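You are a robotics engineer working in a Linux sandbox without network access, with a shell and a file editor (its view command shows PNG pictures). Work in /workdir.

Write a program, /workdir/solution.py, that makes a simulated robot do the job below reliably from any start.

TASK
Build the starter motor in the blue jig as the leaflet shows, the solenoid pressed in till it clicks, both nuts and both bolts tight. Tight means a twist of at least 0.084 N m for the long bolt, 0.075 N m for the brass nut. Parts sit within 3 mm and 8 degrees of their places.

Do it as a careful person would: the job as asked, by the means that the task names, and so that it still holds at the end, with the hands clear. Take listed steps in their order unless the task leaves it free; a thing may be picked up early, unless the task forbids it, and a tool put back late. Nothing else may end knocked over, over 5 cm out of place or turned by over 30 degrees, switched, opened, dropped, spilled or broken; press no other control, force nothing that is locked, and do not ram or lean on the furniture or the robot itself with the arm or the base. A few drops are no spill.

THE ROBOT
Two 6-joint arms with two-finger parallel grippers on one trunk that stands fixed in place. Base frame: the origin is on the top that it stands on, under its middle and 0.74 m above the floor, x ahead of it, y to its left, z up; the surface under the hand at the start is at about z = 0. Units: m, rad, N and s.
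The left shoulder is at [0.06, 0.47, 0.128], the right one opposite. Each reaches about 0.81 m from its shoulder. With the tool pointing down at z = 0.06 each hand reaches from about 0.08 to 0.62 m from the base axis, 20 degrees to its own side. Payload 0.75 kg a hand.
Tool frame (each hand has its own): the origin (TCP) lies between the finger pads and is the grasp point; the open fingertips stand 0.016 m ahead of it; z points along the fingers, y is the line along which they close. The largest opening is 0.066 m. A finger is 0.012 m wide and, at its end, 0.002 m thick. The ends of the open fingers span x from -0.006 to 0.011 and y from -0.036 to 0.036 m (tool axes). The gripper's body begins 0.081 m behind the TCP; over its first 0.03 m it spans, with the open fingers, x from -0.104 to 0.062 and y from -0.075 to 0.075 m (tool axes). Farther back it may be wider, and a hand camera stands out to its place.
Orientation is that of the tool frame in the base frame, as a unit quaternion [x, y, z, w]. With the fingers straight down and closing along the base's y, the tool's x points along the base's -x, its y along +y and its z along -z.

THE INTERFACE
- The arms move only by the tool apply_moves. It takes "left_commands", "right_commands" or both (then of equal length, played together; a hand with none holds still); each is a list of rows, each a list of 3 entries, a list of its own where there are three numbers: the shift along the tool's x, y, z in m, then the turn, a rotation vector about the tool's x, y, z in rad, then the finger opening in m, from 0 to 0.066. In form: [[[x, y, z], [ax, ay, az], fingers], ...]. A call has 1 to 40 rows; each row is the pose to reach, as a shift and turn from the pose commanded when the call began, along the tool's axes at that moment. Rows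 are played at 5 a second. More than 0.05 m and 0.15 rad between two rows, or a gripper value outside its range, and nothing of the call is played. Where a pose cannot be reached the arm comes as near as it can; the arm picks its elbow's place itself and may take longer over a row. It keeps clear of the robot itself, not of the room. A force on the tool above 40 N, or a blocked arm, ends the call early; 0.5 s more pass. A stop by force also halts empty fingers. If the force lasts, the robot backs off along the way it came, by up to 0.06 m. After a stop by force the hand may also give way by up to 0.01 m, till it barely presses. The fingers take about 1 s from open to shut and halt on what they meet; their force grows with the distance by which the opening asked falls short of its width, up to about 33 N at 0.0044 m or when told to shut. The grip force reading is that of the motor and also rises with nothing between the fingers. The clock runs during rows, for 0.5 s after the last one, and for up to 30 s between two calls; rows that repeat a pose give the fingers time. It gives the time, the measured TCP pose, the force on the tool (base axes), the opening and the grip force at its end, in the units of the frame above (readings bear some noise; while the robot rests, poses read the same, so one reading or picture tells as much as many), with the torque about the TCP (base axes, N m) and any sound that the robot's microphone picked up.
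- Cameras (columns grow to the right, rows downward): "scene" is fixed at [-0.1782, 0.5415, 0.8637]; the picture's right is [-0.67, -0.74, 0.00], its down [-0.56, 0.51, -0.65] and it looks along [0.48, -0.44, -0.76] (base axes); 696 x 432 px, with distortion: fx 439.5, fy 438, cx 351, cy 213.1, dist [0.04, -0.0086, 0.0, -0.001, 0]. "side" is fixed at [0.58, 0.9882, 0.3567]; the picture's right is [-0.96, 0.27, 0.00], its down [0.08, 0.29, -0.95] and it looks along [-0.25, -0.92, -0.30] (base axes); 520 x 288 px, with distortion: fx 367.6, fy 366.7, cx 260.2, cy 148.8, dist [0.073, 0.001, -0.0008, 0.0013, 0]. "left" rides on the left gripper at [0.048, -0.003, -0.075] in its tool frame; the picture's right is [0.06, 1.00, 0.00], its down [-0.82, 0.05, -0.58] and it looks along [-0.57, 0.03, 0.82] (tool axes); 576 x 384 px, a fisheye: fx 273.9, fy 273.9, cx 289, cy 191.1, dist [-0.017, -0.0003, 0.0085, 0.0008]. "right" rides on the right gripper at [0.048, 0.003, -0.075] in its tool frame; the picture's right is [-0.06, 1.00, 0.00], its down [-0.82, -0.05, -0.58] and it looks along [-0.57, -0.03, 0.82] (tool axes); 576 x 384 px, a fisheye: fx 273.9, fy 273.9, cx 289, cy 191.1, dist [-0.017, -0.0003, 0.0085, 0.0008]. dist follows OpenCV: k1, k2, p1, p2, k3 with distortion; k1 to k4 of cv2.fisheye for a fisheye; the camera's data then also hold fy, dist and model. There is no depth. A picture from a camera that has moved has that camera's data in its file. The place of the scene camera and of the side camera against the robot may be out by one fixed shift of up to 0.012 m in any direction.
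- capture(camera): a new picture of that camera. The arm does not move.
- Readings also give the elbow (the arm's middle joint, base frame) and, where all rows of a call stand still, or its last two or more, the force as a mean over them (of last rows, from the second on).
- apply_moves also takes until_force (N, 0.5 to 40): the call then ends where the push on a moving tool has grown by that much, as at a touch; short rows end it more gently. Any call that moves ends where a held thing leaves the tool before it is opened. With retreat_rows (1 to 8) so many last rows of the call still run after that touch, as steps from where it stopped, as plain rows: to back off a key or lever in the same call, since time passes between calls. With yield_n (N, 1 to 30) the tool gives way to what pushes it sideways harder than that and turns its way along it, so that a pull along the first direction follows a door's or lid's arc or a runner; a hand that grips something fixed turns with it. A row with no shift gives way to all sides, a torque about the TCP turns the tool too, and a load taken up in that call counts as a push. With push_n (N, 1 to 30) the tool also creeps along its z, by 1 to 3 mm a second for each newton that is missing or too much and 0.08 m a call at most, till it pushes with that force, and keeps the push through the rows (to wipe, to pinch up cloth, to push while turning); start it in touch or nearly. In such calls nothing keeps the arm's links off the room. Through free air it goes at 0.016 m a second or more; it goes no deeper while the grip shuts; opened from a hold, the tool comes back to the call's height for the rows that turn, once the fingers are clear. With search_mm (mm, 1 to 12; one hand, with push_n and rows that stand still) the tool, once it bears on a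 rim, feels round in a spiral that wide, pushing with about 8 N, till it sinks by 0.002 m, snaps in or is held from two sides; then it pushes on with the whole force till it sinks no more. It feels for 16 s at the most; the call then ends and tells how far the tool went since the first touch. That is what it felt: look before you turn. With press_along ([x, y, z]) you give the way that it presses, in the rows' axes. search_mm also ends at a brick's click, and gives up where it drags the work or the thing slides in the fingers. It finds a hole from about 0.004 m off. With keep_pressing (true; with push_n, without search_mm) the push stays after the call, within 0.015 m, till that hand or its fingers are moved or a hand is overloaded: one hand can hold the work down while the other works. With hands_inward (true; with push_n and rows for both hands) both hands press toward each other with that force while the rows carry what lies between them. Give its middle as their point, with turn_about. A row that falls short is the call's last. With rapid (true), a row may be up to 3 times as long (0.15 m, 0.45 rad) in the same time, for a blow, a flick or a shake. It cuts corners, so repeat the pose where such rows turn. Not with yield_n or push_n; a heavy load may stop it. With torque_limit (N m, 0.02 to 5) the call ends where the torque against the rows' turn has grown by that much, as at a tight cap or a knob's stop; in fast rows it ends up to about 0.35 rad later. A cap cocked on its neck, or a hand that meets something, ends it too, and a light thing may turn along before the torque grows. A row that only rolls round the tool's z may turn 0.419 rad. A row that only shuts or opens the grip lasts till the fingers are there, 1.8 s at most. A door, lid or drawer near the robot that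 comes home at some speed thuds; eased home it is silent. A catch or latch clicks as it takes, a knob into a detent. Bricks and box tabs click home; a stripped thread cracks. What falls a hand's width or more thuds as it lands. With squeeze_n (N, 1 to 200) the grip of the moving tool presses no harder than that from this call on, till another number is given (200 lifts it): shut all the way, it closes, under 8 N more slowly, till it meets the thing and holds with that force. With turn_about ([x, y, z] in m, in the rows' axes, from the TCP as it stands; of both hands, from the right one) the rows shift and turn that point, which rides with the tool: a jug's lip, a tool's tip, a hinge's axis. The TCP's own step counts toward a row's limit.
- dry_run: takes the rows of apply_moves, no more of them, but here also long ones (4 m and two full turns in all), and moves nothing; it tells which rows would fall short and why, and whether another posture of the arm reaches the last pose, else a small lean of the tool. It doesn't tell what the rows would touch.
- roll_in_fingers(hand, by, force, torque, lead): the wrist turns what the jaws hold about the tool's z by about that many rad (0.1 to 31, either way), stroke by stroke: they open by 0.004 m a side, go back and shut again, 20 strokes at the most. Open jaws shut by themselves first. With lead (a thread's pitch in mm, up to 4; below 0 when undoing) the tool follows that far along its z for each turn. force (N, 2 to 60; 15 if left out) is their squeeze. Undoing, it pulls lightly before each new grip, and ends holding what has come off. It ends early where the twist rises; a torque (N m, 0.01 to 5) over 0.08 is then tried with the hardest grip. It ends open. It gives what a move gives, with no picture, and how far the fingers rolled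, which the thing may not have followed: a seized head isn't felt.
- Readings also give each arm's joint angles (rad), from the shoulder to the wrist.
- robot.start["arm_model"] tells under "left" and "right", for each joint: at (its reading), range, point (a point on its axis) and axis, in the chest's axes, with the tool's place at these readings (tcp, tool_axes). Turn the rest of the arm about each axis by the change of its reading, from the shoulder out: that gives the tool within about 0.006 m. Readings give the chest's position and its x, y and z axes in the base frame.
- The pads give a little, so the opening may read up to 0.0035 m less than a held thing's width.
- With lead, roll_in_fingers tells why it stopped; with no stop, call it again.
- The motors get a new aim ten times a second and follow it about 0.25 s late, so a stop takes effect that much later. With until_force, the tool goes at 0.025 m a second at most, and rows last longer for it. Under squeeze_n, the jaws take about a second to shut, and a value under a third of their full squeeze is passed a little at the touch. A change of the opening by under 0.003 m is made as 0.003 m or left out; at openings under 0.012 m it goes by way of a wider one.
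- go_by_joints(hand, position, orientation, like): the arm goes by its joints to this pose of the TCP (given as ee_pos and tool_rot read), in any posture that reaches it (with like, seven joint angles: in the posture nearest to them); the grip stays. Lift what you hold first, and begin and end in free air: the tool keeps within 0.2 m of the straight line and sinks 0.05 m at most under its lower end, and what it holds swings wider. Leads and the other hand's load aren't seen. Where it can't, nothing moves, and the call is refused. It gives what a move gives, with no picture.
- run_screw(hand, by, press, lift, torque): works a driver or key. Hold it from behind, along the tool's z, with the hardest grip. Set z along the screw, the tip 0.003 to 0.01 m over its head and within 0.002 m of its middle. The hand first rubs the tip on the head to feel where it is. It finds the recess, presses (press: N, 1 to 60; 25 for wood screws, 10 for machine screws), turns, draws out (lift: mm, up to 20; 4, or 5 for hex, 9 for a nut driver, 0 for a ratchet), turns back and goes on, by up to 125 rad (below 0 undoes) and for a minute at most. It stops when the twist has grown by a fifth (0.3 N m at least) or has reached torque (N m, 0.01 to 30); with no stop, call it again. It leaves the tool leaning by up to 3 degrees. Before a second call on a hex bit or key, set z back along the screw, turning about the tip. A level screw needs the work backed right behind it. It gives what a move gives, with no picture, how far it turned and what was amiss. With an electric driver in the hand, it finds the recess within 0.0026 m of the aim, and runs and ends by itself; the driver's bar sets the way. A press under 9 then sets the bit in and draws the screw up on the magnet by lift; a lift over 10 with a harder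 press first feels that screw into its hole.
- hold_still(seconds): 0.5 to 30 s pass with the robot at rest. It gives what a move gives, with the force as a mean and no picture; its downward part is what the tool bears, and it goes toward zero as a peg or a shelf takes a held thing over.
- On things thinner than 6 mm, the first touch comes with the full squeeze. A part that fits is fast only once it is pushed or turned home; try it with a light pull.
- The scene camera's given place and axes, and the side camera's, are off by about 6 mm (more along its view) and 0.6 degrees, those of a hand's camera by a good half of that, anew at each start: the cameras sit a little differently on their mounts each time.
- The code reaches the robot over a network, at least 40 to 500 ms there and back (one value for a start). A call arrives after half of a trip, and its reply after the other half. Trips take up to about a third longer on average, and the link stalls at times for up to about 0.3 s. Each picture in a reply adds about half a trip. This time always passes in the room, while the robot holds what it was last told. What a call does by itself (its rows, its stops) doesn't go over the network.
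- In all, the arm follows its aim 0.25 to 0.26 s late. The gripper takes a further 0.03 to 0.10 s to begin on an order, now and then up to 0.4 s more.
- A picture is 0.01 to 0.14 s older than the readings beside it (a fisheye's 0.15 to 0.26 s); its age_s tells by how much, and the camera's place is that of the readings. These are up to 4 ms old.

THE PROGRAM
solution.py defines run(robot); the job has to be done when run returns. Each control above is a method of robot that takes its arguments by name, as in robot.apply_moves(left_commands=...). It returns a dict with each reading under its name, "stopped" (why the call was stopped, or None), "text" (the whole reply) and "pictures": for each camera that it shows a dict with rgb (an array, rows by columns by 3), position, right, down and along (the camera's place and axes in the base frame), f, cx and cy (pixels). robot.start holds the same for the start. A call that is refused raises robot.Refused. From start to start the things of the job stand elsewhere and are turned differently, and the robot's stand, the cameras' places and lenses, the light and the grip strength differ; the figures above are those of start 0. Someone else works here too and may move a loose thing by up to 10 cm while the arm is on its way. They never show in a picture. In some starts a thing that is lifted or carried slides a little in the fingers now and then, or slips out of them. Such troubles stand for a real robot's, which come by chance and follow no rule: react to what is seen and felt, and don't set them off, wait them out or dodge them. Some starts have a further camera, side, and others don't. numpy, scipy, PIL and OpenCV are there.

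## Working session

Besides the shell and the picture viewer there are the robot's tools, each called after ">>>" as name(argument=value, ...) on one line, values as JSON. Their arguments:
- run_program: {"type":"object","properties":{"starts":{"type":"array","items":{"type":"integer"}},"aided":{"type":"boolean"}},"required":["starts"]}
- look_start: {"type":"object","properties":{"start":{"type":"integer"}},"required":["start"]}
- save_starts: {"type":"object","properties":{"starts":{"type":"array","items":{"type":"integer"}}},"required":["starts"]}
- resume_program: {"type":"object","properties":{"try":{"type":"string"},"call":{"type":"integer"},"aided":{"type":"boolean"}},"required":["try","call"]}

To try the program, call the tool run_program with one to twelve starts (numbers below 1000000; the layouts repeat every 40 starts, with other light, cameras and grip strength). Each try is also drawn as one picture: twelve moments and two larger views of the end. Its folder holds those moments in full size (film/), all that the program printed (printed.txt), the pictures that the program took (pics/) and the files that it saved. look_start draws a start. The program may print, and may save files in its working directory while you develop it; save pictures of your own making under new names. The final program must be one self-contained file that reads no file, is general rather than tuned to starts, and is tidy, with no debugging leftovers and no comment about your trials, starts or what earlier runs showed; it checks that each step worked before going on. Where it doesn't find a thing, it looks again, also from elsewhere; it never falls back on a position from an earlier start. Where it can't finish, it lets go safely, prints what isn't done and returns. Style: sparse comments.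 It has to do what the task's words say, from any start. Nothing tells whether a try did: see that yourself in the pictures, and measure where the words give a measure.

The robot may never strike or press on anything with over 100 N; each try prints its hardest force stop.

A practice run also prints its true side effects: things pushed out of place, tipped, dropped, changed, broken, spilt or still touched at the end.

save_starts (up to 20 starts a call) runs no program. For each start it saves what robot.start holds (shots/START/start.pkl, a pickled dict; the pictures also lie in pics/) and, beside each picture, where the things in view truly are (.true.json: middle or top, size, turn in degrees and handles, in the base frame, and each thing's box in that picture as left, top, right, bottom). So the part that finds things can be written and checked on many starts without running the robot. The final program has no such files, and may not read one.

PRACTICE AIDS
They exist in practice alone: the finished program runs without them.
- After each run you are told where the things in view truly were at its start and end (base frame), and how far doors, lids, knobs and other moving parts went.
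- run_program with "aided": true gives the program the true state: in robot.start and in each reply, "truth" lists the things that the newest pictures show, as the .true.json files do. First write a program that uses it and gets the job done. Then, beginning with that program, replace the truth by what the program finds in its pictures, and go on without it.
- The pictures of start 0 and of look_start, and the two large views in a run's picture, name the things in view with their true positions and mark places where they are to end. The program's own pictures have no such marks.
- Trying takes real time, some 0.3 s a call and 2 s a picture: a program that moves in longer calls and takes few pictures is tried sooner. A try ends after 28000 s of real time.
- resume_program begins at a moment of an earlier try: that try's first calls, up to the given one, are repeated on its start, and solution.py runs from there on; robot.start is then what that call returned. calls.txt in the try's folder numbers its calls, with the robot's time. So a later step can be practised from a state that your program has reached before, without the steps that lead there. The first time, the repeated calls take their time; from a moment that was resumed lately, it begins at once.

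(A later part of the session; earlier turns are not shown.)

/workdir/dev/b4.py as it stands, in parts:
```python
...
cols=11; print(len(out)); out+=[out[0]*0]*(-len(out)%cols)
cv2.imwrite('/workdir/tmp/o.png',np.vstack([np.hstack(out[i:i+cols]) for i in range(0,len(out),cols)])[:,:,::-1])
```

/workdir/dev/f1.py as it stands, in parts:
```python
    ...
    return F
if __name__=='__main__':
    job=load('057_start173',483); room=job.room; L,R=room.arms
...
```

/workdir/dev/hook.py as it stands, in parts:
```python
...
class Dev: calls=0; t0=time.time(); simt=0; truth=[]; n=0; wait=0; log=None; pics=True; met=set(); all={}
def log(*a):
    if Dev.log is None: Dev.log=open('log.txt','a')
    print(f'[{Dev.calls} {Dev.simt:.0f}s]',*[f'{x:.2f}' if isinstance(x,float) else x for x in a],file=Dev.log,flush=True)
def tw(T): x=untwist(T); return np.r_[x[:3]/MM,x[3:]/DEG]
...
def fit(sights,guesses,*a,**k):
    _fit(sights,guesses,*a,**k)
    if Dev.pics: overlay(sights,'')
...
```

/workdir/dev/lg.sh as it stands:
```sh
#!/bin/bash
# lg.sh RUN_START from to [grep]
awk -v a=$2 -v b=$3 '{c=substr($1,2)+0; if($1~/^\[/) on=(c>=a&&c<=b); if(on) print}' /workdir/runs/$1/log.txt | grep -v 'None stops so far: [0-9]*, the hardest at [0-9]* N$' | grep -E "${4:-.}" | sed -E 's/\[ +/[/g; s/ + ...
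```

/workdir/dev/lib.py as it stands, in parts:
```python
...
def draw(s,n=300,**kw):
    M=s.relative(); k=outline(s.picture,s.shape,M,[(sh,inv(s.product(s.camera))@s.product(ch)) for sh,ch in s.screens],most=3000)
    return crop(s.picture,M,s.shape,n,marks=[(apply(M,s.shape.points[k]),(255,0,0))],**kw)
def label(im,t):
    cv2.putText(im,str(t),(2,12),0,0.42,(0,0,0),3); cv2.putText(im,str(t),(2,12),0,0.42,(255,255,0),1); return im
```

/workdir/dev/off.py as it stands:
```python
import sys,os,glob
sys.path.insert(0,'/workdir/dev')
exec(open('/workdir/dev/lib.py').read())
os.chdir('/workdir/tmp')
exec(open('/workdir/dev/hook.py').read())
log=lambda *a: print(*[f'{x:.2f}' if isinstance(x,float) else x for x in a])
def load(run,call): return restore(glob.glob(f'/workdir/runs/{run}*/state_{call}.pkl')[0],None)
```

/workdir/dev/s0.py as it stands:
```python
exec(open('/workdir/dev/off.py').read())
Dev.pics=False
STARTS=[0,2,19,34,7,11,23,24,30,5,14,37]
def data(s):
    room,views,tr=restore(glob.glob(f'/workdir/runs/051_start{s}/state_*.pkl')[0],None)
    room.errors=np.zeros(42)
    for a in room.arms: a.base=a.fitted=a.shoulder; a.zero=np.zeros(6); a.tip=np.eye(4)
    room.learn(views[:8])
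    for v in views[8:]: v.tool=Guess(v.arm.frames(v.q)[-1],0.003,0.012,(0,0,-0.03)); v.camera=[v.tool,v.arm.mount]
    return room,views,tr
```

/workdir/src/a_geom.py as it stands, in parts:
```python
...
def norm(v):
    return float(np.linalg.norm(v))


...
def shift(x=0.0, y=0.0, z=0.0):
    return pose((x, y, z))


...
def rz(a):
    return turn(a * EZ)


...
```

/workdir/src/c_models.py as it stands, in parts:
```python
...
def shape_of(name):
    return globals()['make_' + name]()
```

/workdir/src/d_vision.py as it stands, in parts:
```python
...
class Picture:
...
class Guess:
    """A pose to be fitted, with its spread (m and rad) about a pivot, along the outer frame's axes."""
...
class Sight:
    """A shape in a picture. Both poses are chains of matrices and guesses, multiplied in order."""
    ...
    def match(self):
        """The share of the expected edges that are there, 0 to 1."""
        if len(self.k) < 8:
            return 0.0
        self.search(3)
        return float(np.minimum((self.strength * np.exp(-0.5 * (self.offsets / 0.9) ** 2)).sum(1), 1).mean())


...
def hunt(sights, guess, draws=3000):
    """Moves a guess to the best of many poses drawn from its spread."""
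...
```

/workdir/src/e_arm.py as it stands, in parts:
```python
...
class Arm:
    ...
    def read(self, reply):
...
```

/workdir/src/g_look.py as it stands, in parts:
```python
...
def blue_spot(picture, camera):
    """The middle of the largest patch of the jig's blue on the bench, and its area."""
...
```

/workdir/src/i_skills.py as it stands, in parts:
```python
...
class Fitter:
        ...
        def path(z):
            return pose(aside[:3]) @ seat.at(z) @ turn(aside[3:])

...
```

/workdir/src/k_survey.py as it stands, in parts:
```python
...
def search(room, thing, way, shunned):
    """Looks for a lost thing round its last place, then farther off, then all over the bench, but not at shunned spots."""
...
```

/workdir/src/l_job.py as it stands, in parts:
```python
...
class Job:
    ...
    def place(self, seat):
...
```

```bash
cd /workdir; W=210 dev/lg.sh 062_start193 378 515 | grep -v "study\|held\|lower\|route\|gate" | cut -c1-260; cat > dev/ins.py <<'E'
import re,glob,numpy as np,sys,collections
R=collections.defaultdict(list)
for f in sorted(glob.glob('/workdir/runs/0[56]*/log.txt')):
    if f.split('/')[3]<'053': continue
    L=open(f).read().split('\n')
    for a,b in zip(L,L[1:]):
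        m=re.search(r'inspect (\w+) \[(.*)\] ([\d.]+) ([\d.]+)',a)
        if m and 'TRUTH' in b: R[m.group(1)].append((float(m.group(3)),f.split('/')[3],a[:12]))
for n,v in R.items():
    v.sort(); print(n,len(v),np.percentile([x[0] for x in v],[5,25,50]),v[:6] if n=='planet' else v[:2])
E
python3 dev/ins.py
```

```text
[378 526s] down [-0.3 0.4 9. -0. -0. -0.2]
[383 530s] inspect planet [-10.6 -1.3 10.6 -7.8 -7.7 2.4] 0.57 0.57
[391 542s] inspect planet [-5.3 -1.7 7.9 11.9 9.2 10.1] 0.40 0.40
[391 542s] plan right [np.int64(2), np.int64(2)] True -2.43 -0.80 [0. 12.]
[394 550s] locate planet [-4.4 -17. -0.1] [0.5 -0.1 -4.7] tool [-1.6 3. 1.4 -0.4 -0.1 -0.1] 0.32
[394 550s] TROUBLE the planet isn't where it was
[403 565s] inspect planet [11.1 12.7 -10.8 -6.7 7. -2. ] 0.46 0.46
[403 565s] plan left [np.int64(6), np.int64(4)] True -4.36 -0.40 [0. 7.]
[407 603s] locate planet [-0.4 -5.8 0.1] [0. 0.1 0.5] tool [1.3 -0.2 0.2 -0. 0.2 0. ] 0.64
[410 606s] locate planet [0. 0. 0.] [0. 0. -0.] tool [0. 0. 0. -0. -0. 0.] 0.00
[410 606s] TROUBLE the planet isn't where it was
[419 618s] inspect planet [-3.7 -0.8 0.4 0.1 -0.2 -0.3] 0.32 0.39
[419 618s] plan right [np.int64(18), np.int64(3)] True -2.10 -0.60 [0. 20.]
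[422 625s] locate planet [-8. 4.6 0.4] [0.5 0.3 0.3] tool [1.8 -1.9 1.5 0.4 0.4 -0.1] 0.37
[429 631s] locate planet [0.5 0.1 0. ] [0.1 -0.6 -0.3] tool [0.1 0.2 -0. -0.1 0. 0. ] 0.41
[435 639s] at grasp [0.7 -2.5 -0.9 0. -0.1 -0.1] [2.1 1.3 -1.6]
[438 643s] gap 0.00 18.00 21.10 [-6.5 5.4 -3.8 -0.1 -0.9 -1. ]
[440 646s] TROUBLE the fingers missed the planet
[440 646s] plan left [np.int64(9), np.int64(2)] True -3.08 -0.80 [0. 20.]
[444 671s] locate planet [-1.8 7.5 -0.1] [-0.2 -0.5 4.9] tool [-1.3 -0.9 0.4 0.2 -0. -0. ] 0.22
[444 671s] TROUBLE the planet isn't where it was
[454 686s] inspect planet [-2.3 1.1 -0.9 -0.3 -0.3 0.2] 0.34 0.37
[454 686s] TRUTH [('planet carrier', [0.325, 0.069, 0.08], 139.0, 0), ('planet gear', [0.341, 0.07, 0.12], -156.0, 44), ('planet gear', [0.314, 0.058, 0.113], 95.0, 0), ('planet gear', [0.405, 0.585, 0.006], 94
[454 686s] CHECKPOINT place planet rss 357 454 real 621 wait 359 cpu 127
[454 686s] plan left [np.int64(23), np.int64(2)] True -2.43 -0.80 [0. 20.]
[457 692s] locate planet [-0.6 0.9 -0.1] [0.2 -0.1 -10. ] tool [-0.3 -0.1 -0.1 -0. -0. -0.1] 0.67
[461 696s] locate planet [-0.1 -0.1 0. ] [0.2 -0.1 -0.3] tool [0. 0.2 0. 0. -0. -0. ] 0.62
[465 701s] at grasp [0. -0.5 -0.1 0.1 0. -0.1] [-3.3 -2.7 1.1]
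[468 703s] gap 16.80 18.00 31.20 [-0.4 0.2 0.3 0.2 -0.1 0.3]
[470 705s] insert -1.62 [9. 6.]
[475 714s] over planet [-0.1 -0.2 -0.2 -0.8 0.7 -0.1] 0.51 0.67 [('est-true', array([0.6, 0.6, 1.1]), 1, 1.2)]
[480 718s] over planet [-0.4 0. -0.1 -0.2 0.6 0.1] 0.49 0.70 [('est-true', array([0.4, 0.6, 0.7]), 0, 0.7)]
[485 722s] over planet [0.3 0.1 0.1 -0.3 0.2 0.1] 0.48 0.64 [('est-true', array([-0.1, 0.2, 1.4]), 1, 0.3)]
[491 730s] caught 2.70 [0. 0.]
[494 731s] over planet [0.4 -0.8 0.1 -0.6 -0.4 0.1] 0.53 0.43 [('est-true', array([0. , -0. , 0.1]), 1, 0.8)]
[498 736s] down [0.4 -0.5 11.3 -0.1 -0.4 -0. ]
[503 740s] inspect planet [-3.7 -0.4 0.4 0.1 -0.3 0.1] 0.41 0.42
[511 750s] inspect planet [-1.2 -1.9 -1.1 0.3 -0.5 0.1] 0.41 0.44
[511 750s] TRUTH [('planet carrier', [0.325, 0.069, 0.08], 139.0, 0), ('planet gear', [0.341, 0.07, 0.12], -156.0, 44), ('planet gear', [0.314, 0.057, 0.113], 95.0, 0), ('planet gear', [0.312, 0.077, 0.116], 13
[511 750s] CHECKPOINT place bearing rss 357 511 real 672 wait 404 cpu 132
[511 750s] plan left [np.int64(18), np.int64(4)] True -0.75 -0.00 [0. 20.]
[515 761s] locate bearing [0.1 0.1 -0. ] [-0.8 0. -1. ] tool [0.1 -0. -0.2 -0. 0.3 -0. ] 0.80
nose 35 [0.514 0.535 0.57 ] [(0.47, '056_start144', '[132 216s] i'), (0.5, '062_start193', '[137 223s] i')]
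pinion 33 [0.638 0.67  0.7  ] [(0.6, '057_start173', '[210 367s] i'), (0.62, '062_start192', '[266 424s] i')]
ring 35 [0.4  0.5  0.52] [(0.35, '057_start177', '[245 411s] i'), (0.4, '057_start176', '[268 395s] i')]
carrier 34 [0.5365 0.59   0.62  ] [(0.51, '053_start120', '[328 575s] i'), (0.53, '056_start144', '[345 547s] i')]
planet 90 [0.48  0.52  0.555] [(0.34, '062_start193', '[454 686s] i'), (0.41, '062_start193', '[511 750s] i'), (0.44, '062_start191', '[396 516s] i'), (0.47, '056_start144', '[514 763s] i'), (0.48, '053_start91', '[329 557s] i'), (0.48, '057_start180', '[752 1238s] ')]
bearing 28 [0.4535 0.495  0.52  ] [(0.4, '057_start181', '[480 685s] i'), (0.45, '056_start144', '[590 855s] i')]
armature 30 [0.5245 0.57   0.585 ] [(0.52, '056_start147', '[611 1358s] '), (0.52, '061_start173', '[539 840s] i')]
barrel 28 [0.557 0.605 0.635] [(0.53, '056_start144', '[737 1035s] '), (0.55, '056_start132', '[573 980s] i')]
plunger 27 [0.533 0.585 0.61 ] [(0.53, '053_start87', '[613 971s] i'), (0.53, '056_start144', '[825 1133s] ')]
solenoid 28 [0.5435 0.59   0.615 ] [(0.52, '056_start144', '[938 1302s] '), (0.54, '053_start122', '[635 956s] i')]
brushes 28 [0.4535 0.4875 0.515 ] [(0.44, '056_start144', '[1010 1402s]'), (0.45, '057_start179', '[887 1360s] ')]
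nut 54 [0.54  0.6   0.625] [(0.5, '053_start122', '[791 1195s] '), (0.52, '056_start147', '[890 1781s] ')]
cover 24 [0.5615 0.59   0.62  ] [(0.53, '056_start132', '[1352 2205s]'), (0.56, '056_start144', '[1298 1845s]')]
bolt 43 [0.49  0.525 0.56 ] [(0.48, '056_start157', '[1397 2113s]'), (0.49, '053_start87', '[1201 2014s]')]
```

```bash
cd /workdir; grep -h "found\|learn" runs/062_start185/log.txt | head -40 | cut -c1-170; cat dev/t8.py; ls runs/062_start185/*.pkl; grep -n "CHECKPOINT" runs/062_start185/log.txt | cut -c1-80
```

```text
[18 22s] learn 1 [1.2 0.5 2.2 0.2 0.5 0. ] trunk [-4.4 13.7 -1.2]
[20 26s] learn 2 [2.9 2.9 3.6 0.7 1.1 0.9] trunk [ 4.3 23.6  0.2]
[22 33s] learn 3 [4.5 1.4 1.6 0.3 1.2 0.8] trunk [3.6 9.7 4.2]
[24 36s] learn 4 [7.1 4.8 3.1 1.2 1.7 1.1] trunk [-3.3 32.8  2.4]
[27 45s] learn 5 [8.  5.5 2.5 1.4 1.7 1. ] trunk [-1.5 44.   2.2]
[29 52s] learn 6 [7.8 5.5 2.5 1.5 1.7 0.9] trunk [-1.2 50.8  1.7]
[32 64s] learn 7 [7.4 5.4 2.3 1.4 1.6 0.9] trunk [-1.7 54.9  1.1]
[35 74s] learn 8 [7.1 5.2 2.2 1.4 1.5 0.8] trunk [-0.1 57.2  1.2]
[90 160s] found pad 49.95 [7.4 2.6] [ 371.3 -151.7    9.8] 0.91
[90 160s] found stand 40.62 [7.1 2.3] [ 476.3 -170.    19.9] 0.27
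[90 160s] found rack 38.76 [5.3 2.2] [474.1 313.8  24.5] 0.54
[90 160s] found nose 27.81 [4.5 2.5] [316.6 221.1  34.9] 1.16
[90 160s] found cover 29.65 [6.2 2.1] [ 467.9 -363.4   16.5] 0.34
[90 160s] found solenoid 22.83 [6.1 1.9] [439.5 -35.8  25.6] 91.68
[90 160s] found ring 19.18 [5.1 2.3] [300.8 364.1  15.2] 0.44
[90 160s] found bearing 16.21 [6.4 1.5] [606.2 315.6   8.1] 0.71
[90 160s] found brushes 15.22 [5.3 1.6] [182.4  14.1  12.3] 6.94
[90 160s] found barrel 13.48 [6.1 1.3] [ 213.3 -429.    42.4] 0.31
[90 160s] found carrier 11.28 [4.4 2.4] [391.9 422.1  40.4] 0.07
[90 160s] found pinion 9.33 [6.4 1.2] [359.2 555.   39.7] 0.16
[90 160s] found armature 5.35 [5.7 0.7] [407.5  61.5  60.2] 1.58
[90 160s] found plunger 7.85 [4.5 2.4] [549.  213.6  16.7] 90.31
[90 160s] found planet 8.11 [6.8 1.5] [412.5 508.    7.8] 1.71
[90 160s] found planet 7.40 [7.3 1.3] [139.6 127.7   9.8] 2.36
[90 160s] found planet 7.17 [6.7 1.4] [151.1 375.9   8.8] 0.87
[90 160s] found nut 4.27 [5.8 1.2] [ 567.5 -264.1    5.3] 0.28
[90 160s] found nut 4.03 [5.9 1.1] [ 248.6 -182.7    5.4] 1.35
[90 160s] learn 34 [1.7 1.  1.5 0.3 0.5 0.2] trunk [ 0.1 66.   0.8]
[450 704s] found bearing 27.91 [6.7 2.4] [646.6 348.9   7.8] 0.83
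[480 748s] found bearing 8.54 [6.9 0.7] [646.3 350.5   5.7] 0.18
[643 997s] found plunger 5.34 [4.1 2.1] [524.2 162.   24.5] 90.59
[654 1019s] found plunger 0.31 [4.  0.2] [479.6 235.6  63.6] 2.61
[666 1046s] found plunger 3.53 [5.3 1. ] [540.2 148.1  19.1] 18.31
[686 1083s] found plunger 1.45 [4.2 1.3] [538.8 149.   19.2] 178.56
[696 1103s] found plunger 3.49 [4.4 1.5] [539.  149.   19.1] 1.64
[708 1131s] found plunger 5.58 [5.  1.4] [539.8 161.3  23.8] 93.01
[722 1181s] found plunger 5.17 [4.4 1.7] [539.5 161.4  28.2] 89.31
[741 1218s] found plunger 0.17 [5.2 0.1] [481.2 236.5  64.3] 176.73
[752 1241s] found plunger 0.80 [4.8 0.3] [476.  237.9  62.3] 5.81
[763 1262s] found plunger 3.23 [4.4 1.3] [539.8 155.4  22.4] 3.94
exec(open('/workdir/dev/s0.py').read())
ALL=['rack','pad','stand','nose','pinion','ring','carrier','planet','planet','planet','bearing','armature','barrel','plunger','solenoid','brushes','cover','nut','nut','bolt','bolt']
L=[]
log=lambda *a:L.append(a)
import resource
for s in [int(a) for a in sys.argv[1:]]:
    room,views,tr=data(s); t0=time.time(); L.clear(); Dev.tried=[]
    missing=[Thing(n,np.eye(4)) for n in ALL]
    for t in missing: t.lost=True
    room.things+=missing
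    recognise(room,views); room.learn(views); G=twist(room.errors[36:])
    err={}
    for t in missing:
        c=[(norm(apply(G,x['centre'])-t.middle),x['tilt']) for x in tr if NAMES[x['name']]==t.name]
        if c and not t.lost: err[t]=min(c)
    print(s,round(time.time()-t0),len(Dev.tried),'lost',[t.name for t in missing if t.lost],'wrong',[(t.name,round(e[0]/MM),e[1],round(lean_of(t.T)/DEG)) for t,e in err.items() if e[0]>0.007 or abs(e[1]-lean_of(t.T)/DEG)>6],'med',round(np.median([e[0] for e in err.values()])/MM,1),resource.getrusage(0).ru_maxrss//1000)
    print('   ',*[f'{a[1][:3]} {a[3][0]:.0f}/{a[3][1]:.1f}' if a[0]=='found' else f'bolt {a[1]:.2f}' for a in L if a[0] in ('found','bolt')],flush=True)
    pickle.dump(([(t.name,t.T) for t in room.things if not t.lost],[w.tool.T for w in views],Dev.tried),open(f'/workdir/tmp/res{s}.pkl','wb'))
runs/062_start185/follow.pkl
runs/062_start185/state_1002.pkl
runs/062_start185/state_1087.pkl
runs/062_start185/state_1139.pkl
runs/062_start185/state_1206.pkl
runs/062_start185/state_1267.pkl
runs/062_start185/state_135.pkl
runs/062_start185/state_1361.pkl
runs/062_start185/state_1461.pkl
runs/062_start185/state_1547.pkl
runs/062_start185/state_1766.pkl
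runs/062_start185/state_192.pkl
runs/062_start185/state_233.pkl
runs/062_start185/state_298.pkl
runs/062_start185/state_340.pkl
runs/062_start185/state_392.pkl
runs/062_start185/state_437.pkl
runs/062_start185/state_527.pkl
runs/062_start185/state_563.pkl
runs/062_start185/state_632.pkl
runs/062_start185/state_779.pkl
runs/062_start185/state_832.pkl
runs/062_start185/state_861.pkl
runs/062_start185/state_90.pkl
runs/062_start185/state_913.pkl
35:[90 160s] CHECKPOINT place nose rss 359 90 real 232 wait 70 cpu 51
64:[135 249s] CHECKPOINT place pinion rss 359 135 real 280 wait 110 cpu 55
104:[192 336s] CHECKPOINT place ring rss 359 192 real 339 wait 156 cpu 65
133:[233 391s] CHECKPOINT place carrier rss 359 233 real 381 wait 192 cpu 69
177:[298 485s] CHECKPOINT place planet rss 359 298 real 447 wait 244 cpu 79
200:[340 546s] CHECKPOINT place planet rss 359 340 real 492 wait 279 cpu 83
234:[392 615s] CHECKPOINT place planet rss 359 392 real 550 wait 328 cpu 88
265:[437 678s] CHECKPOINT place bearing rss 359 437 real 600 wait 371 cpu 93
313:[527 813s] CHECKPOINT place armature rss 361 527 real 688 wait 448 cpu 103
339:[563 873s] CHECKPOINT place barrel rss 361 563 real 732 wait 485 cpu 109
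386:[632 979s] CHECKPOINT place plunger rss 361 632 real 828 wait 573 cpu 115
435:[779 1293s] CHECKPOINT place solenoid rss 361 779 real 1054 wait 737 cpu 173
472:[832 1374s] CHECKPOINT click solenoid rss 361 832 real 1133 wait 801 cpu 183
484:[861 1429s] CHECKPOINT place brushes rss 361 861 real 1259 wait 926 cpu 185
516:[913 1509s] CHECKPOINT place nut rss 361 913 real 1324 wait 985 cpu 191
570:[1002 1643s] CHECKPOINT tighten nut rss 361 1002 real 1558 wait 1211 cpu 198
647:[1087 1815s] CHECKPOINT place nut rss 361 1087 real 1773 wait 1422 cpu 202
683:[1139 1887s] CHECKPOINT tighten nut rss 361 1139 real 1835 wait 1477 cpu 209
746:[1206 2047s] CHECKPOINT place cover rss 361 1206 real 2033 wait 1671 cpu 212
784:[1267 2132s] CHECKPOINT place bolt rss 361 1267 real 2093 wait 1723 cpu 218
870:[1361 2269s] CHECKPOINT place bolt rss 361 1361 real 2259 wait 1881 cpu 226
960:[1461 2433s] CHECKPOINT snug bolt rss 361 1461 real 2532 wait 2139 cpu 241
1039:[1547 2591s] CHECKPOINT tighten bolt rss 361 1547 real 2716 wait 2319 cpu 2
1235:[1766 2924s] CHECKPOINT tighten bolt rss 361 1766 real 3074 wait 2668 cpu 2
```

```bash
cd /workdir; cat dev/s0.py | head -40; ls runs/062_start185/pics | head -60 | tr '\n' ' '; grep -i "plunger" runs/062_start185/met.txt; cat runs/062_start185/pics/$(ls runs/062_start185/pics | grep json | sed -n 20p) | head -c 700
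```

```text
exec(open('/workdir/dev/off.py').read())
Dev.pics=False
STARTS=[0,2,19,34,7,11,23,24,30,5,14,37]
def data(s):
    room,views,tr=restore(glob.glob(f'/workdir/runs/051_start{s}/state_*.pkl')[0],None)
    room.errors=np.zeros(42)
    for a in room.arms: a.base=a.fitted=a.shoulder; a.zero=np.zeros(6); a.tip=np.eye(4)
    room.learn(views[:8])
    for v in views[8:]: v.tool=Guess(v.arm.frames(v.q)[-1],0.003,0.012,(0,0,-0.03)); v.camera=[v.tool,v.arm.mount]
    return room,views,tr
000_left.json 000_left.png 000_right.json 000_right.png 000_scene.json 000_scene.png 000_side.json 000_side.png 003_left.json 003_left.png 005_left.json 005_left.png 010_right.json 010_right.png 012_right.json 012_right.png 017_scene.json 017_scene.png 018_scene.json 018_scene.png 020_left.json 020_left.png 023_left.json 023_left.png 026_left.json 026_left.png 028_left.json 028_left.png 032_right.json 032_right.png 035_right.json 035_right.png 040_right.json 040_right.png 044_right.json 044_right.png 049_left.json 049_left.png 051_left.json 051_left.png 054_left.json 054_left.png 056_left.json 056_left.png 058_left.json 058_left.png 061_left.json 061_left.png 063_left.json 063_left.png 066_left.json 066_left.png 068_left.json 068_left.png 071_left.json 071_left.png 073_left.json 073_left.png 076_left.json 076_left.png {'name': 'solenoid plunger', 'centre': [0.241, -0.311, 0.022], 'size': [0.022, 0.022, 0.044], 'yaw': 96.0, 'tilt': 0, 'foot_top_z': [0.0, 0.044]}
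{"position": [0.1843, 0.0216, 0.2994], "right": [-0.7426, 0.6689, 0.0342], "down": [0.6694, 0.7396, 0.0697], "along": [0.0213, 0.0747, -0.997], "f": 273.9, "cx": 289.0, "cy": 191.1, "fy": 273.9, "dist": [-0.017, -0.0003, 0.0085, 0.0008], "model": "fisheye", "age_s": 0.211}
```

```bash
cd /workdir; python3 - <<'E'
exec(open('/workdir/dev/off.py').read())
ims=[]
for f in sorted(glob.glob('/workdir/runs/062_start185/pics/*_right.json')):
    n=int(os.path.basename(f).split('_')[0])
    if not 78<n<130: continue
    j=json.load(open(f)); C=np.c_[j['right'],j['down'],j['along']]; p=C.T@(np.array([0.241,-0.311,0.022])-j['position'])
    uv=cv2.fisheye.projectPoints(p.reshape(1,1,3),np.zeros(3),np.zeros(3),np.array([[j['f'],0,j['cx']],[0,j['fy'],j['cy']],[0,0,1.]]),np.array(j['dist']))[0].ravel()
    if p[2]>0 and 0<uv[0]<576 and 0<uv[1]<384:
        im=cv2.copyMakeBorder(cv2.imread(f.replace('.json','.png')),70,70,70,70,0); u,v=uv.astype(int)
        ims.append(label(cv2.resize(im[v:v+140,u:u+140],None,fx=2,fy=2,interpolation=cv2.INTER_CUBIC),f'{n} d{norm(p):.2f}'))
ims+= [np.zeros_like(ims[0])]*(-len(ims)%5)
cv2.imwrite('/workdir/tmp/o.png',np.vstack([np.hstack(ims[i:i+5]) for i in range(0,len(ims),5)]))
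E
```

```text
(no output)
```

View /workdir/tmp/o.png

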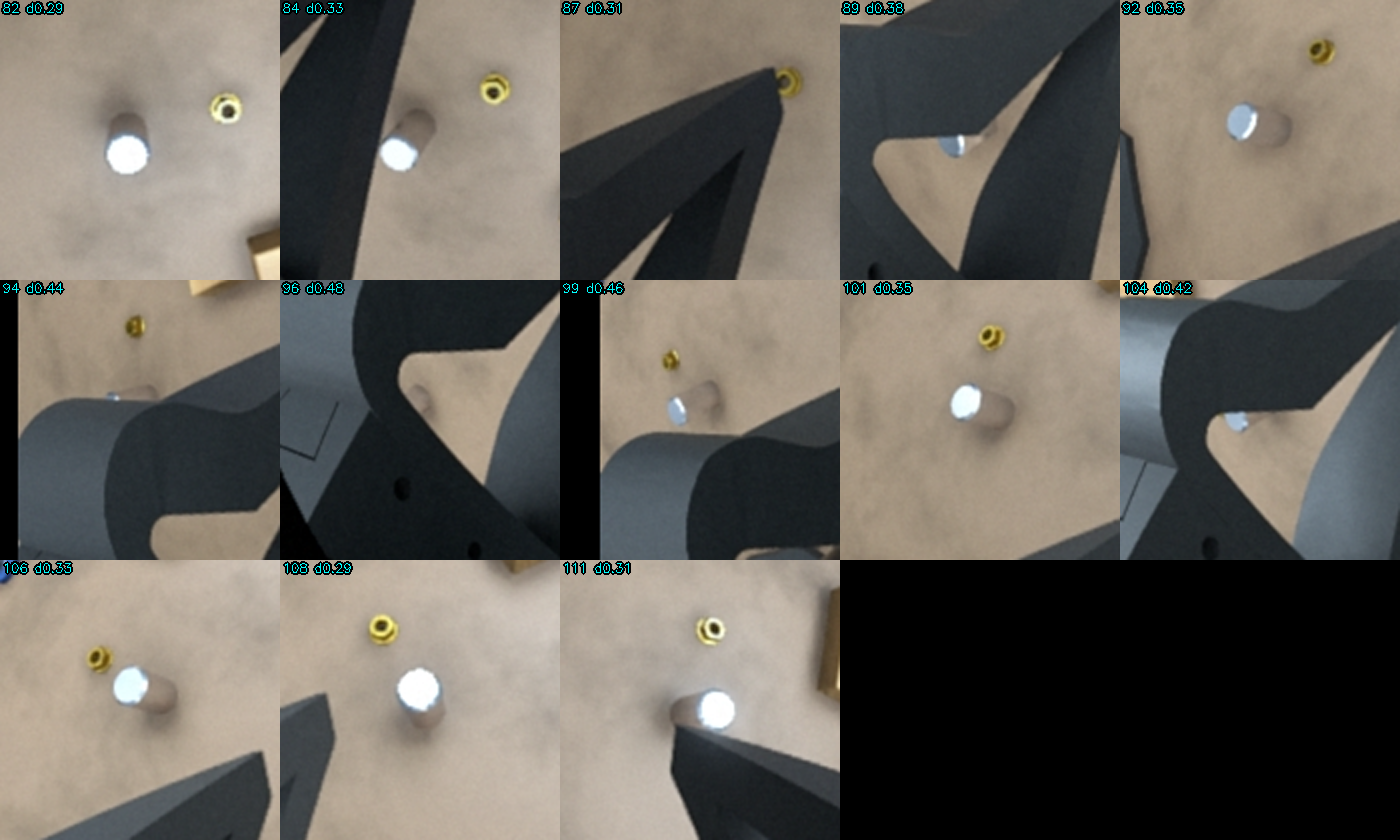

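```bash
cd /workdir; python3 - <<'E'
import re,glob,collections,numpy as np
np.set_printoptions(precision=1,suppress=True,linewidth=200)
R=collections.defaultdict(list)
for f in sorted(glob.glob('/workdir/runs/0[56]*/log.txt')):
    L=open(f).read().split('CHECKPOINT')[0]
    for m in re.finditer(r'found (\w+) ([\d.]+) \[\s*([\d.]+)\s+([\d.]+)\s*\] \[.*\] ([\d.]+)',L): R[m.group(1)].append([float(x) for x in m.groups()[1:]])
for n,v in R.items():
    v=np.array(v); print(n,len(v),'score',np.percentile(v[:,0],[0,10,50]),'edges',np.sort(v[:,1])[:4],np.median(v[:,1]),'mean',np.sort(v[:,2])[:4],np.median(v[:,2]))
exec(open('/workdir/dev/off.py').read())
ims=[]
for f in sorted(glob.glob('/workdir/runs/062_start185/pics/*_left.json')):
    n=int(os.path.basename(f).split('_')[0])
    if not 48<n<80: continue
    j=json.load(open(f)); C=np.c_[j['right'],j['down'],j['along']]; p=C.T@(np.array([0.549,0.148,0.017])-j['position'])
    uv=cv2.fisheye.projectPoints(p.reshape(1,1,3),np.zeros(3),np.zeros(3),np.array([[j['f'],0,j['cx']],[0,j['fy'],j['cy']],[0,0,1.]]),np.array(j['dist']))[0].ravel()
    if p[2]>0 and 0<uv[0]<576 and 0<uv[1]<384 and norm(p)<0.38:
        im=cv2.copyMakeBorder(cv2.imread(f.replace('.json','.png')),100,100,100,100,0); u,v=uv.astype(int)
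        ims.append(label(cv2.resize(im[v:v+200,u:u+200],None,fx=1.5,fy=1.5,interpolation=cv2.INTER_CUBIC),f'{n} d{norm(p):.2f}'))
cv2.imwrite('/workdir/tmp/o.png',np.hstack(ims[:5]))
E
grep "leaflet" runs/06*/log.txt runs/057*/log.txt | cut -c1-120
```

```text
rack 43 score [38.8 60.5 70.9] edges [5.3 6.2 6.3 6.3] 7.1 mean [2.1 2.2 2.3 2.3] 2.6
nose 43 score [27.8 53.1 56.8] edges [4.5 5.9 6.  6. ] 6.4 mean [2.3 2.4 2.5 2.5] 2.7
pad 43 score [43.  49.3 53. ] edges [6.7 6.7 6.8 6.9] 7.6 mean [2.2 2.2 2.5 2.6] 2.7
stand 43 score [36.9 41.2 44.9] edges [6.2 6.5 6.5 6.6] 7.1 mean [2.1 2.2 2.3 2.3] 2.6
cover 43 score [19.  26.3 33. ] edges [5.4 5.4 5.5 5.6] 6.4 mean [1.5 1.7 1.7 1.7] 2.2
bearing 43 score [16.2 27.6 29.8] edges [5.7 6.1 6.1 6.1] 6.5 mean [1.4 1.5 2.1 2.5] 2.7
ring 43 score [18.9 20.4 23.8] edges [4.9 4.9 5.  5. ] 5.5 mean [2.  2.1 2.3 2.3] 2.5
solenoid 43 score [ 5.  16.1 21.1] edges [4.2 4.8 5.  5.1] 6.0 mean [1.  1.4 1.4 1.6] 1.9
barrel 43 score [13.5 15.9 19.4] edges [5.4 5.8 5.9 5.9] 6.4 mean [1.3 1.3 1.4 1.4] 1.8
brushes 43 score [11.7 13.  16.6] edges [4.6 4.9 4.9 4.9] 5.5 mean [1.2 1.3 1.4 1.5] 1.6
armature 43 score [ 5.3  9.2 12.6] edges [5.  5.4 5.6 5.6] 6.1 mean [0.7 1.  1.  1.1] 1.4
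pinion 43 score [ 6.5  9.2 12.4] edges [4.6 5.3 5.6 5.8] 7.0 mean [0.8 0.9 1.  1.1] 1.4
carrier 43 score [ 5.6  8.3 14.8] edges [3.7 3.9 4.  4. ] 5.4 mean [0.8 1.5 1.5 1.6] 2.3
planet 129 score [1.3 4.9 6.8] edges [5.8 5.8 5.9 5.9] 7.0 mean [0.2 0.7 0.8 0.8] 1.3
plunger 43 score [4.2 4.6 6. ] edges [4.5 4.9 5.2 5.3] 5.7 mean [1.  1.  1.  1.1] 1.5
nut 85 score [1.5 3.4 4.9] edges [4.8 5.1 5.1 5.2] 6.0 mean [0.5 0.5 0.6 0.7] 1.3
runs/062_start182/log.txt:[16 17s] leaflet [223.3   2.4   0.3   0.1   0.   -2.2] 0.72
runs/062_start185/log.txt:[16 17s] leaflet [221.8 -73.8   0.3   0.   -0.    0.7] 0.76
runs/062_start186/log.txt:[16 16s] leaflet [229.2 -36.8   2.4   0.3   0.1  -1.3] 0.76
runs/062_start189/log.txt:[16 14s] leaflet [216.9 -26.1  -3.    0.    0.3   1.5] 0.79
runs/062_start190/log.txt:[16 18s] leaflet [220.2 -90.7  -6.1  -0.2   0.   -2. ] 0.75
runs/062_start191/log.txt:[16 14s] leaflet [219.4 -12.7  -6.6  -0.1   0.2  -0.3] 0.87
runs/062_start192/log.txt:[18 18s] leaflet [205.8  11.2   5.5  -0.2   0.4   1.3] 0.82
runs/062_start193/log.txt:[16 15s] leaflet [219.3  22.4   6.4   0.3   0.3  -0.4] 0.81
runs/062_start194/log.txt:[16 15s] leaflet [211.5 -28.6   0.7   0.1   0.1  -0.5] 0.70
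runs/057_start163/log.txt:[16 15s] leaflet [217.7  -1.    5.6  -0.2   0.3  -1.1] 0.61
runs/057_start173/log.txt:[16 18s] leaflet [215.1 -42.7  -3.   -0.    0.1   2.2] 0.86
runs/057_start175/log.txt:[16 14s] leaflet [221.6 -20.9   2.6   0.2   0.   -0. ] 0.68
runs/057_start176/log.txt:[16 16s] leaflet [220.1 -27.5  -0.3   0.1   0.   -0.3] 0.80
runs/057_start177/log.txt:[16 16s] leaflet [221.7 -19.4  -0.7   0.    0.    2.4] 0.82
runs/057_start178/log.txt:[16 14s] leaflet [217.4  -8.2  -2.2  -0.1  -0.   -1.6] 0.72
runs/057_start179/log.txt:[16 16s] leaflet [214.6 -37.1  -3.6   0.3  -0.   -1.3] 0.66
runs/057_start180/log.txt:[16 14s] leaflet [214.2 -18.8  -0.6  -0.    0.4  -3. ] 0.91
runs/057_start181/log.txt:[16 15s] leaflet [228.9 -33.2  -2.   -0.2   0.    1. ] 0.73
```

View /workdir/tmp/o.png

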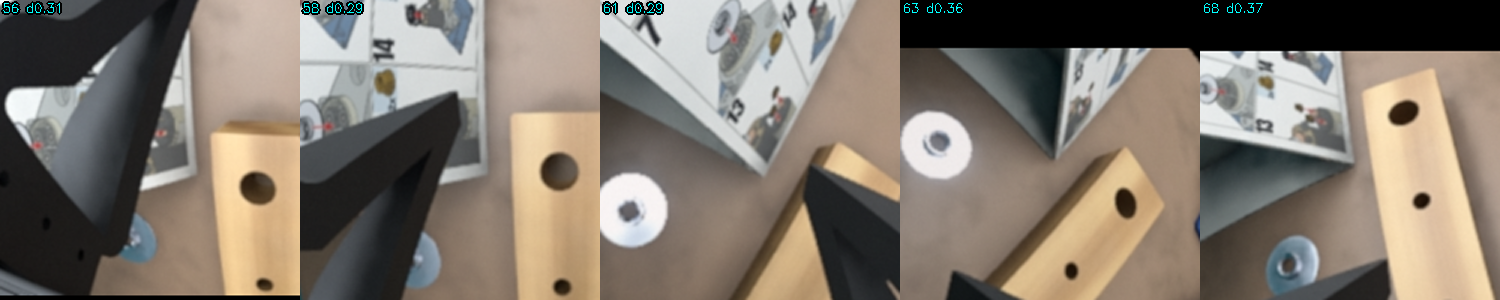

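```bash
cd /workdir; for d in runs/05[3-7]* runs/062*; do echo "$(basename $d) $(grep -h "learn" $d/log.txt | sed -n '1p;8p;$p' | sed 's/.*learn//' | tr '\n' '|')"; done | grep -v " $" | cut -c1-210 | tail -32; sed -n '/^def find_jig/,$p' src/g_look.py; sed -n 1,12p runs/062_start185/log.txt | cut -c1-200
```

```text
053_start81  1 [0.1 0.  0.1 0.  0.  0. ] trunk [ 0.8  9.5 -0.6]| 8 [0.7 0.9 0.3 0.3 0.2 0.1] trunk [3.9 6.5 0. ]| 34 [0.4 0.5 0.5 0.1 0.1 0.1] trunk [ 4.   8.4 -0.1]|
053_start84  1 [0.1 0.6 0.  0.2 0.  0.1] trunk [10.4 19.6 -2.9]| 8 [0.5 0.8 0.3 0.3 0.1 0.1] trunk [16.4 -0.4 -0.3]| 34 [0.6 0.4 0.4 0.1 0.1 0.1] trunk [13.9 -2.6 -0.2]|
053_start86  1 [0.  0.2 0.1 0.1 0.  0. ] trunk [ 4.5  0.9 -0.2]| 8 [0.3 0.8 0.3 0.2 0.2 0.1] trunk [-6.6 18.8 -3.7]| 34 [0.7 0.6 0.5 0.1 0.2 0.1] trunk [-9.  19.7 -3.9]|
053_start87  1 [0.4 0.2 0.3 0.1 0.2 0. ] trunk [ 7.4 -9.4  0.8]| 8 [0.5 0.5 0.2 0.1 0.1 0.1] trunk [10.  -9.3 -0.1]| 34 [0.5 0.5 0.5 0.1 0.1 0.1] trunk [10.  -9.6  0. ]|
053_start91  1 [0.2 0.1 0.2 0.  0.1 0. ] trunk [13.5 -2.2  0.6]| 8 [0.9 0.9 0.2 0.3 0.2 0.1] trunk [17.3  3.  -0.1]| 34 [0.4 0.5 0.4 0.1 0.1 0.1] trunk [18.9  1.7  0.1]|
056_start128  1 [0.1 0.2 0.1 0.1 0.  0. ] trunk [  5.2 -15.5   0. ]| 8 [0.5 0.3 0.3 0.1 0.1 0.1] trunk [  6.4 -21.   -0.2]| 34 [0.5 0.5 0.5 0.1 0.2 0.1] trunk [  5.  -21.2  -0.3]|
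056_start129  1 [0.  0.4 0.  0.1 0.  0. ] trunk [ 0.8 -3.3 -0.1]| 8 [0.4 0.6 0.4 0.2 0.1 0.2] trunk [-4.9 -7.   0. ]| 34 [0.4 0.4 0.4 0.1 0.1 0.1] trunk [-4.  -9.7  0.2]|
056_start132  1 [0.  0.1 0.1 0.  0.  0. ] trunk [-6.8  1.1  0.4]| 8 [0.7 0.7 0.3 0.2 0.2 0.1] trunk [-10.   -0.4   0.2]| 34 [0.6 0.5 0.6 0.1 0.2 0.1] trunk [-10.   -0.8   0.1]|
056_start144  1 [0.  0.7 0.  0.2 0.  0. ] trunk [13.8 10.5  0.6]| 8 [0.8 0.6 0.2 0.2 0.2 0.1] trunk [13.7  4.8  1.5]| 34 [1.  0.6 0.7 0.2 0.2 0.1] trunk [11.2  2.6  1.8]|
056_start146  1 [0.2 0.2 0.2 0.1 0.1 0. ] trunk [-7.6  3.8  0.1]| 8 [0.4 0.4 0.3 0.1 0.1 0.1] trunk [-7.1  8.7 -0.7]| 34 [0.7 0.4 0.5 0.1 0.1 0.1] trunk [-8.3  8.3 -0.4]|
056_start147  1 [0.  0.6 0.1 0.2 0.  0. ] trunk [-15.4   2.9  -2.2]| 8 [0.5 0.5 0.3 0.1 0.1 0.1] trunk [-8.2 -5.1 -0.2]| 34 [0.6 0.7 0.5 0.1 0.1 0.1] trunk [-8.8 -6.  -0. ]|
056_start148  1 [0.  0.3 0.1 0.1 0.  0. ] trunk [-10.    0.2  -0.4]| 8 [0.6 0.6 0.3 0.2 0.1 0.1] trunk [-3.5 -1.5  0.3]| 34 [0.6 0.7 0.6 0.2 0.2 0.1] trunk [-3.6 -0.9  0.4]|
056_start157  1 [0.  0.3 0.  0.1 0.  0. ] trunk [-4.5 -3.5 -0.2]| 8 [0.7 0.5 0.2 0.1 0.2 0.1] trunk [-1.5 -4.2 -0. ]| 34 [0.5 0.4 0.4 0.1 0.1 0.1] trunk [-1.7 -4.5 -0. ]|
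056_start158  1 [0.  0.2 0.1 0.1 0.  0. ] trunk [-5.1 -2.1 -0.9]| 8 [0.4 0.4 0.3 0.1 0.1 0.1] trunk [-9.7 -9.5 -0.4]| 34 [0.6 0.6 0.5 0.1 0.1 0.1] trunk [-11.1 -11.1  -0.2]|
057_start163  1 [0.1 0.2 0.1 0.1 0.  0. ] trunk [-1.7 -0.8  1. ]| 8 [0.7 0.4 0.3 0.1 0.1 0.1] trunk [-2.2 -5.1  0.3]| 34 [0.6 0.4 0.6 0.2 0.1 0.1] trunk [-3.5 -4.4  0.2]|
057_start173  1 [0.2 0.2 0.1 0.1 0.1 0. ] trunk [-7.9 -6.7  0.7]| 8 [0.3 0.5 0.3 0.1 0.1 0.1] trunk [-1.8 -5.5  0.8]| 34 [0.6 0.6 0.5 0.1 0.1 0.1] trunk [-2.9 -5.7  1. ]|
057_start175  1 [0.  0.6 0.2 0.2 0.  0. ] trunk [9.2 8.9 0.7]| 8 [0.5 0.8 0.4 0.2 0.2 0.2] trunk [ 2.8  4.3 -0.2]| 34 [0.6 0.7 0.5 0.1 0.1 0.2] trunk [ 0.9  5.3 -0.3]|
057_start176  1 [0.3 0.2 0.1 0.1 0.1 0. ] trunk [-1.2 21.9 -1.4]| 8 [0.5 0.4 0.4 0.1 0.1 0.1] trunk [-2.3 11.3 -0.2]| 34 [0.4 0.4 0.3 0.1 0.1 0.1] trunk [-3.  10.7 -0.1]|
057_start177  1 [0.1 0.7 0.  0.2 0.  0. ] trunk [-11.5   8.6  -1.3]| 8 [0.6 0.5 0.2 0.1 0.1 0.1] trunk [-4.7 11.9 -0.1]| 34 [0.5 0.4 0.4 0.1 0.1 0.1] trunk [-3.4 12.2 -0.2]|
057_start178  1 [0.2 0.  0.1 0.  0.1 0. ] trunk [ -5.2 -15.7   1.7]| 8 [0.5 0.7 0.4 0.2 0.1 0.1] trunk [-10.   -9.9   0.3]| 34 [0.6 0.7 0.4 0.1 0.1 0.1] trunk [ -9.4 -10.3   0.5]|
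057_start179  1 [0.2 0.4 0.2 0.1 0.1 0. ] trunk [-13.2   8.5   0.5]| 8 [0.9 0.3 0.4 0.1 0.3 0.1] trunk [-10.8  19.4   1.3]| 34 [0.6 0.6 0.5 0.2 0.2 0.1] trunk [-9.2 20.3  1.2]|
057_start180  1 [0.1 0.4 0.  0.1 0.  0. ] trunk [-9.5 -6.8 -0.1]| 8 [0.3 0.2 0.2 0.1 0.1 0.1] trunk [-6.8 -8.2 -0.3]| 34 [0.4 0.5 0.5 0.1 0.2 0.1] trunk [-7.3 -8.3 -0.3]|
057_start181  1 [0.1 0.2 0.  0.1 0.  0. ] trunk [ 6.9 -9.8  1.8]| 8 [0.3 0.4 0.3 0.1 0.1 0.1] trunk [ 9.5 -8.5  0.6]| 34 [0.6 0.5 0.5 0.1 0.2 0.1] trunk [ 8.6 -7.   0.5]|
062_start182  1 [0.4 0.8 0.3 0.2 0.1 0. ] trunk [15.7 -6.3  2.4]| 8 [0.4 0.5 0.2 0.1 0.1 0.1] trunk [10.5 -1.5  0.4]| 34 [0.5 0.4 0.4 0.1 0.1 0.1] trunk [ 9.9 -1.9  0.3]|
062_start185  1 [1.2 0.5 2.2 0.2 0.5 0. ] trunk [-4.4 13.7 -1.2]| 8 [7.1 5.2 2.2 1.4 1.5 0.8] trunk [-0.1 57.2  1.2]| 34 [1.7 1.  1.5 0.3 0.5 0.2] trunk [ 0.1 66.   0.8]|
062_start186  1 [0.3 0.2 0.3 0.1 0.1 0. ] trunk [-9.3  5.1  0.4]| 8 [0.5 0.3 0.2 0.1 0.1 0.1] trunk [-10.9  11.2   0.1]| 34 [0.5 0.4 0.4 0.1 0.1 0.1] trunk [-11.3  11.2   0.2]|
062_start189  1 [0.  0.1 0.1 0.  0.  0. ] trunk [-1.8  5.3 -0.2]| 8 [0.4 0.5 0.4 0.1 0.1 0.1] trunk [-6.7  9.8 -1. ]| 34 [0.7 0.4 0.4 0.1 0.2 0.1] trunk [-6.2 10.7 -1.2]|
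062_start190  1 [0.1 0.1 0.  0.  0.  0. ] trunk [ -0.3 -14.9   2.2]| 8 [0.5 0.5 0.1 0.2 0.1 0.1] trunk [  2.2 -11.9   0.9]| 34 [0.5 0.5 0.4 0.1 0.1 0.1] trunk [  2.3 -11.3   0.9]|
062_start191  1 [0.  0.5 0.1 0.1 0.  0. ] trunk [-14.7   3.2  -1.1]| 8 [0.5 0.4 0.1 0.1 0.2 0.2] trunk [-12.6  -6.4   0.4]| 34 [0.5 0.6 0.5 0.1 0.1 0.2] trunk [-14.3  -5.    0.2]|
062_start192  1 [0.4 1.1 0.2 0.3 0.1 0. ] trunk [29.9 -0.  -1.5]| 8 [1.2 0.9 0.5 0.2 0.3 0.1] trunk [21.8 -3.5 -3.1]| 60 [0.4 0.4 0.4 0.1 0.1 0.1] trunk [18.8 -4.8 -3.1]|
062_start193  1 [0.1 0.5 0.1 0.1 0.1 0. ] trunk [-16.4  -7.    3.5]| 8 [0.4 0.5 0.4 0.1 0.2 0.1] trunk [-24.    3.8   1.7]| 34 [0.9 0.7 0.6 0.1 0.2 0.2] trunk [-25.3   6.9   1.2]|
062_start194  1 [0.4 0.4 0.  0.1 0.1 0. ] trunk [ 3.  17.2 -0. ]| 8 [0.5 0.9 0.4 0.2 0.2 0.1] trunk [ 0.2 13.1  0.1]| 34 [0.5 0.4 0.5 0.1 0.1 0.1] trunk [-2.1 12.   0.3]|
def find_jig(room):
    """Finds the jig in the scene camera or, failing that, from the hands."""
    for arm in (None, *room.arms, None):
        if arm:
            q, _ = viewpoints(arm, np.array([0.3, 0, 0]), [0.38], [60, 75])
            room.travel(arm, q[np.abs(q - arm.q).max(1).argmin()])
        picture = arm.picture() if arm else Picture(room.robot.capture(camera='scene')['pictures']['scene'])
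        place, area = blue_spot(picture, picture.given)
        if area > 0.008:
            jig = Guess(shift(*place[:2]) @ rz(-np.pi / 2), (0.015, 0.015, 0.005), (0.005, 0.005, 0.08))
            sights = [Sight(picture, [picture.given], shape_of('jig'), [jig])]
            hunt(sights, jig)
            fit(sights, [jig])
            if sights[0].match() > 0.25:
                return Thing('jig', shift(*jig.T[:2, 3]) @ rz(heading(jig.T[:3, 0])))
        if arm:
            room.park(arm)
    raise Trouble("the jig wasn't found")


def calibrate_arm(room, arm, jig, views):
    """Learns the arm's errors from four more views of the jig, in postures as unlike as can be."""
    q, _ = viewpoints(arm, jig.middle, [0.24, 0.3], [45, 60, 75, 88])
    q = q[(room.clearance(arm, q, OPEN, 0.04) > 0.03) & (slack(q) > 0.15)]
    tried, before = [], len(views)
    while len(views) < before + 4:
        if len(tried) == 10 or not len(q):
            raise Trouble(f"the {arm.name} camera doesn't make out the jig")
        novelty = np.linalg.norm((q[:, None] - tried) * [1, 2, 2, 1, 1, 0.4], axis=-1).min(1) if tried else -np.abs(q - arm.q).max(1)
        tried.append(q[novelty.argmax()])
        room.travel(arm, tried[-1])
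        view = View(arm, 2.5 if len(views) > before else 4)
        sights = sights_of(room, [view], [jig])
        hunt(sights, view.tool, 8000)
        fit(sights, [view.tool], (6, 4, 2.5, 1.5, 1, 0.7))
        if agreement(sights) > 0.35:
            views.append(view)
            room.learn(views)
[16 17s] leaflet [221.8 -73.8   0.3   0.   -0.    0.7] 0.76
[18 22s] learn 1 [1.2 0.5 2.2 0.2 0.5 0. ] trunk [-4.4 13.7 -1.2]
[20 26s] learn 2 [2.9 2.9 3.6 0.7 1.1 0.9] trunk [ 4.3 23.6  0.2]
[22 33s] learn 3 [4.5 1.4 1.6 0.3 1.2 0.8] trunk [3.6 9.7 4.2]
[24 36s] learn 4 [7.1 4.8 3.1 1.2 1.7 1.1] trunk [-3.3 32.8  2.4]
[27 45s] learn 5 [8.  5.5 2.5 1.4 1.7 1. ] trunk [-1.5 44.   2.2]
[29 52s] learn 6 [7.8 5.5 2.5 1.5 1.7 0.9] trunk [-1.2 50.8  1.7]
[32 64s] learn 7 [7.4 5.4 2.3 1.4 1.6 0.9] trunk [-1.7 54.9  1.1]
[35 74s] learn 8 [7.1 5.2 2.2 1.4 1.5 0.8] trunk [-0.1 57.2  1.2]
[90 160s] found pad 49.95 [7.4 2.6] [ 371.3 -151.7    9.8] 0.91
[90 160s] found stand 40.62 [7.1 2.3] [ 476.3 -170.    19.9] 0.27
[90 160s] found rack 38.76 [5.3 2.2] [474.1 313.8  24.5] 0.54grep: runs/054_start103/log.txt: No such file or directory
```

```bash
cd /workdir; sed -n '/^def blue_spot/,/^def /p' src/g_look.py; cat > dev/fj.py <<'E'
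exec(open('/workdir/dev/off.py').read())
Dev.pics=False
def scene(d):
    f=sorted(glob.glob(d+'/pics/*_scene.json'))[1]; j=json.load(open(f)); j['rgb']=cv2.imread(f.replace('.json','.png'))[:,:,::-1].copy(); return Picture(j)
if __name__=='__main__':
  ims=[]
  for d in ['/workdir/runs/062_start185','/workdir/runs/062_start192']:
    picture=scene(d); place,area=blue_spot(picture,picture.given)
    jig = Guess(shift(*place[:2]) @ rz(-np.pi / 2), (0.015, 0.015, 0.005), (0.005, 0.005, 0.08))
    s=Sight(picture, [picture.given], shape_of('jig'), [jig]); hunt([s],jig); fit([s],[jig]); print(place,area,tw(jig.T),s.match())
    ims.append(draw(s,500,half=0.2))
  cv2.imwrite('/workdir/tmp/o.png',np.hstack(ims)[:,:,::-1])
E
python3 dev/fj.py; grep -i "nose" runs/062_start185/log.txt | grep TRUTH | head -1
```

```text
def blue_spot(picture, camera):
    """The middle of the largest patch of the jig's blue on the bench, and its area."""
    x, y = np.meshgrid(np.arange(0.1, 0.52, 0.004), np.arange(-0.35, 0.35, 0.004))
    points = np.stack([x, y, np.full(x.shape, 0.03)], -1)
    pixels = picture.pixels(apply(inv(camera), points))
    r, g, b = np.moveaxis(cv2.remap(picture.rgb, pixels.astype('f4'), None, cv2.INTER_LINEAR) + 4.0, -1, 0)
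    blue = ndimage.binary_opening(picture.shows(pixels) & (b > 1.45 * r) & (b > 1.25 * g), iterations=2)
    patches, count = ndimage.label(ndimage.binary_closing(blue, iterations=4))
    if not count:
        return None, 0
    patch = patches == np.bincount(patches[patches > 0]).argmax()
    return points[patch].mean(0), patch.sum() * 0.004 ** 2


def find_jig(room):
[0.3 0.  0. ] 0.009663999999999999 [327.6  44.2   2.7  -0.    0.  -89.4] 0.28271892808379157
[0.3 0.  0. ] 0.005024 [321.4  15.6  -2.8   0.   -0.  -87.5] 0.24407243126654365
[135 249s] TRUTH [('nose casting', [0.324, -0.045, 0.079], -90.0, 0)]
```

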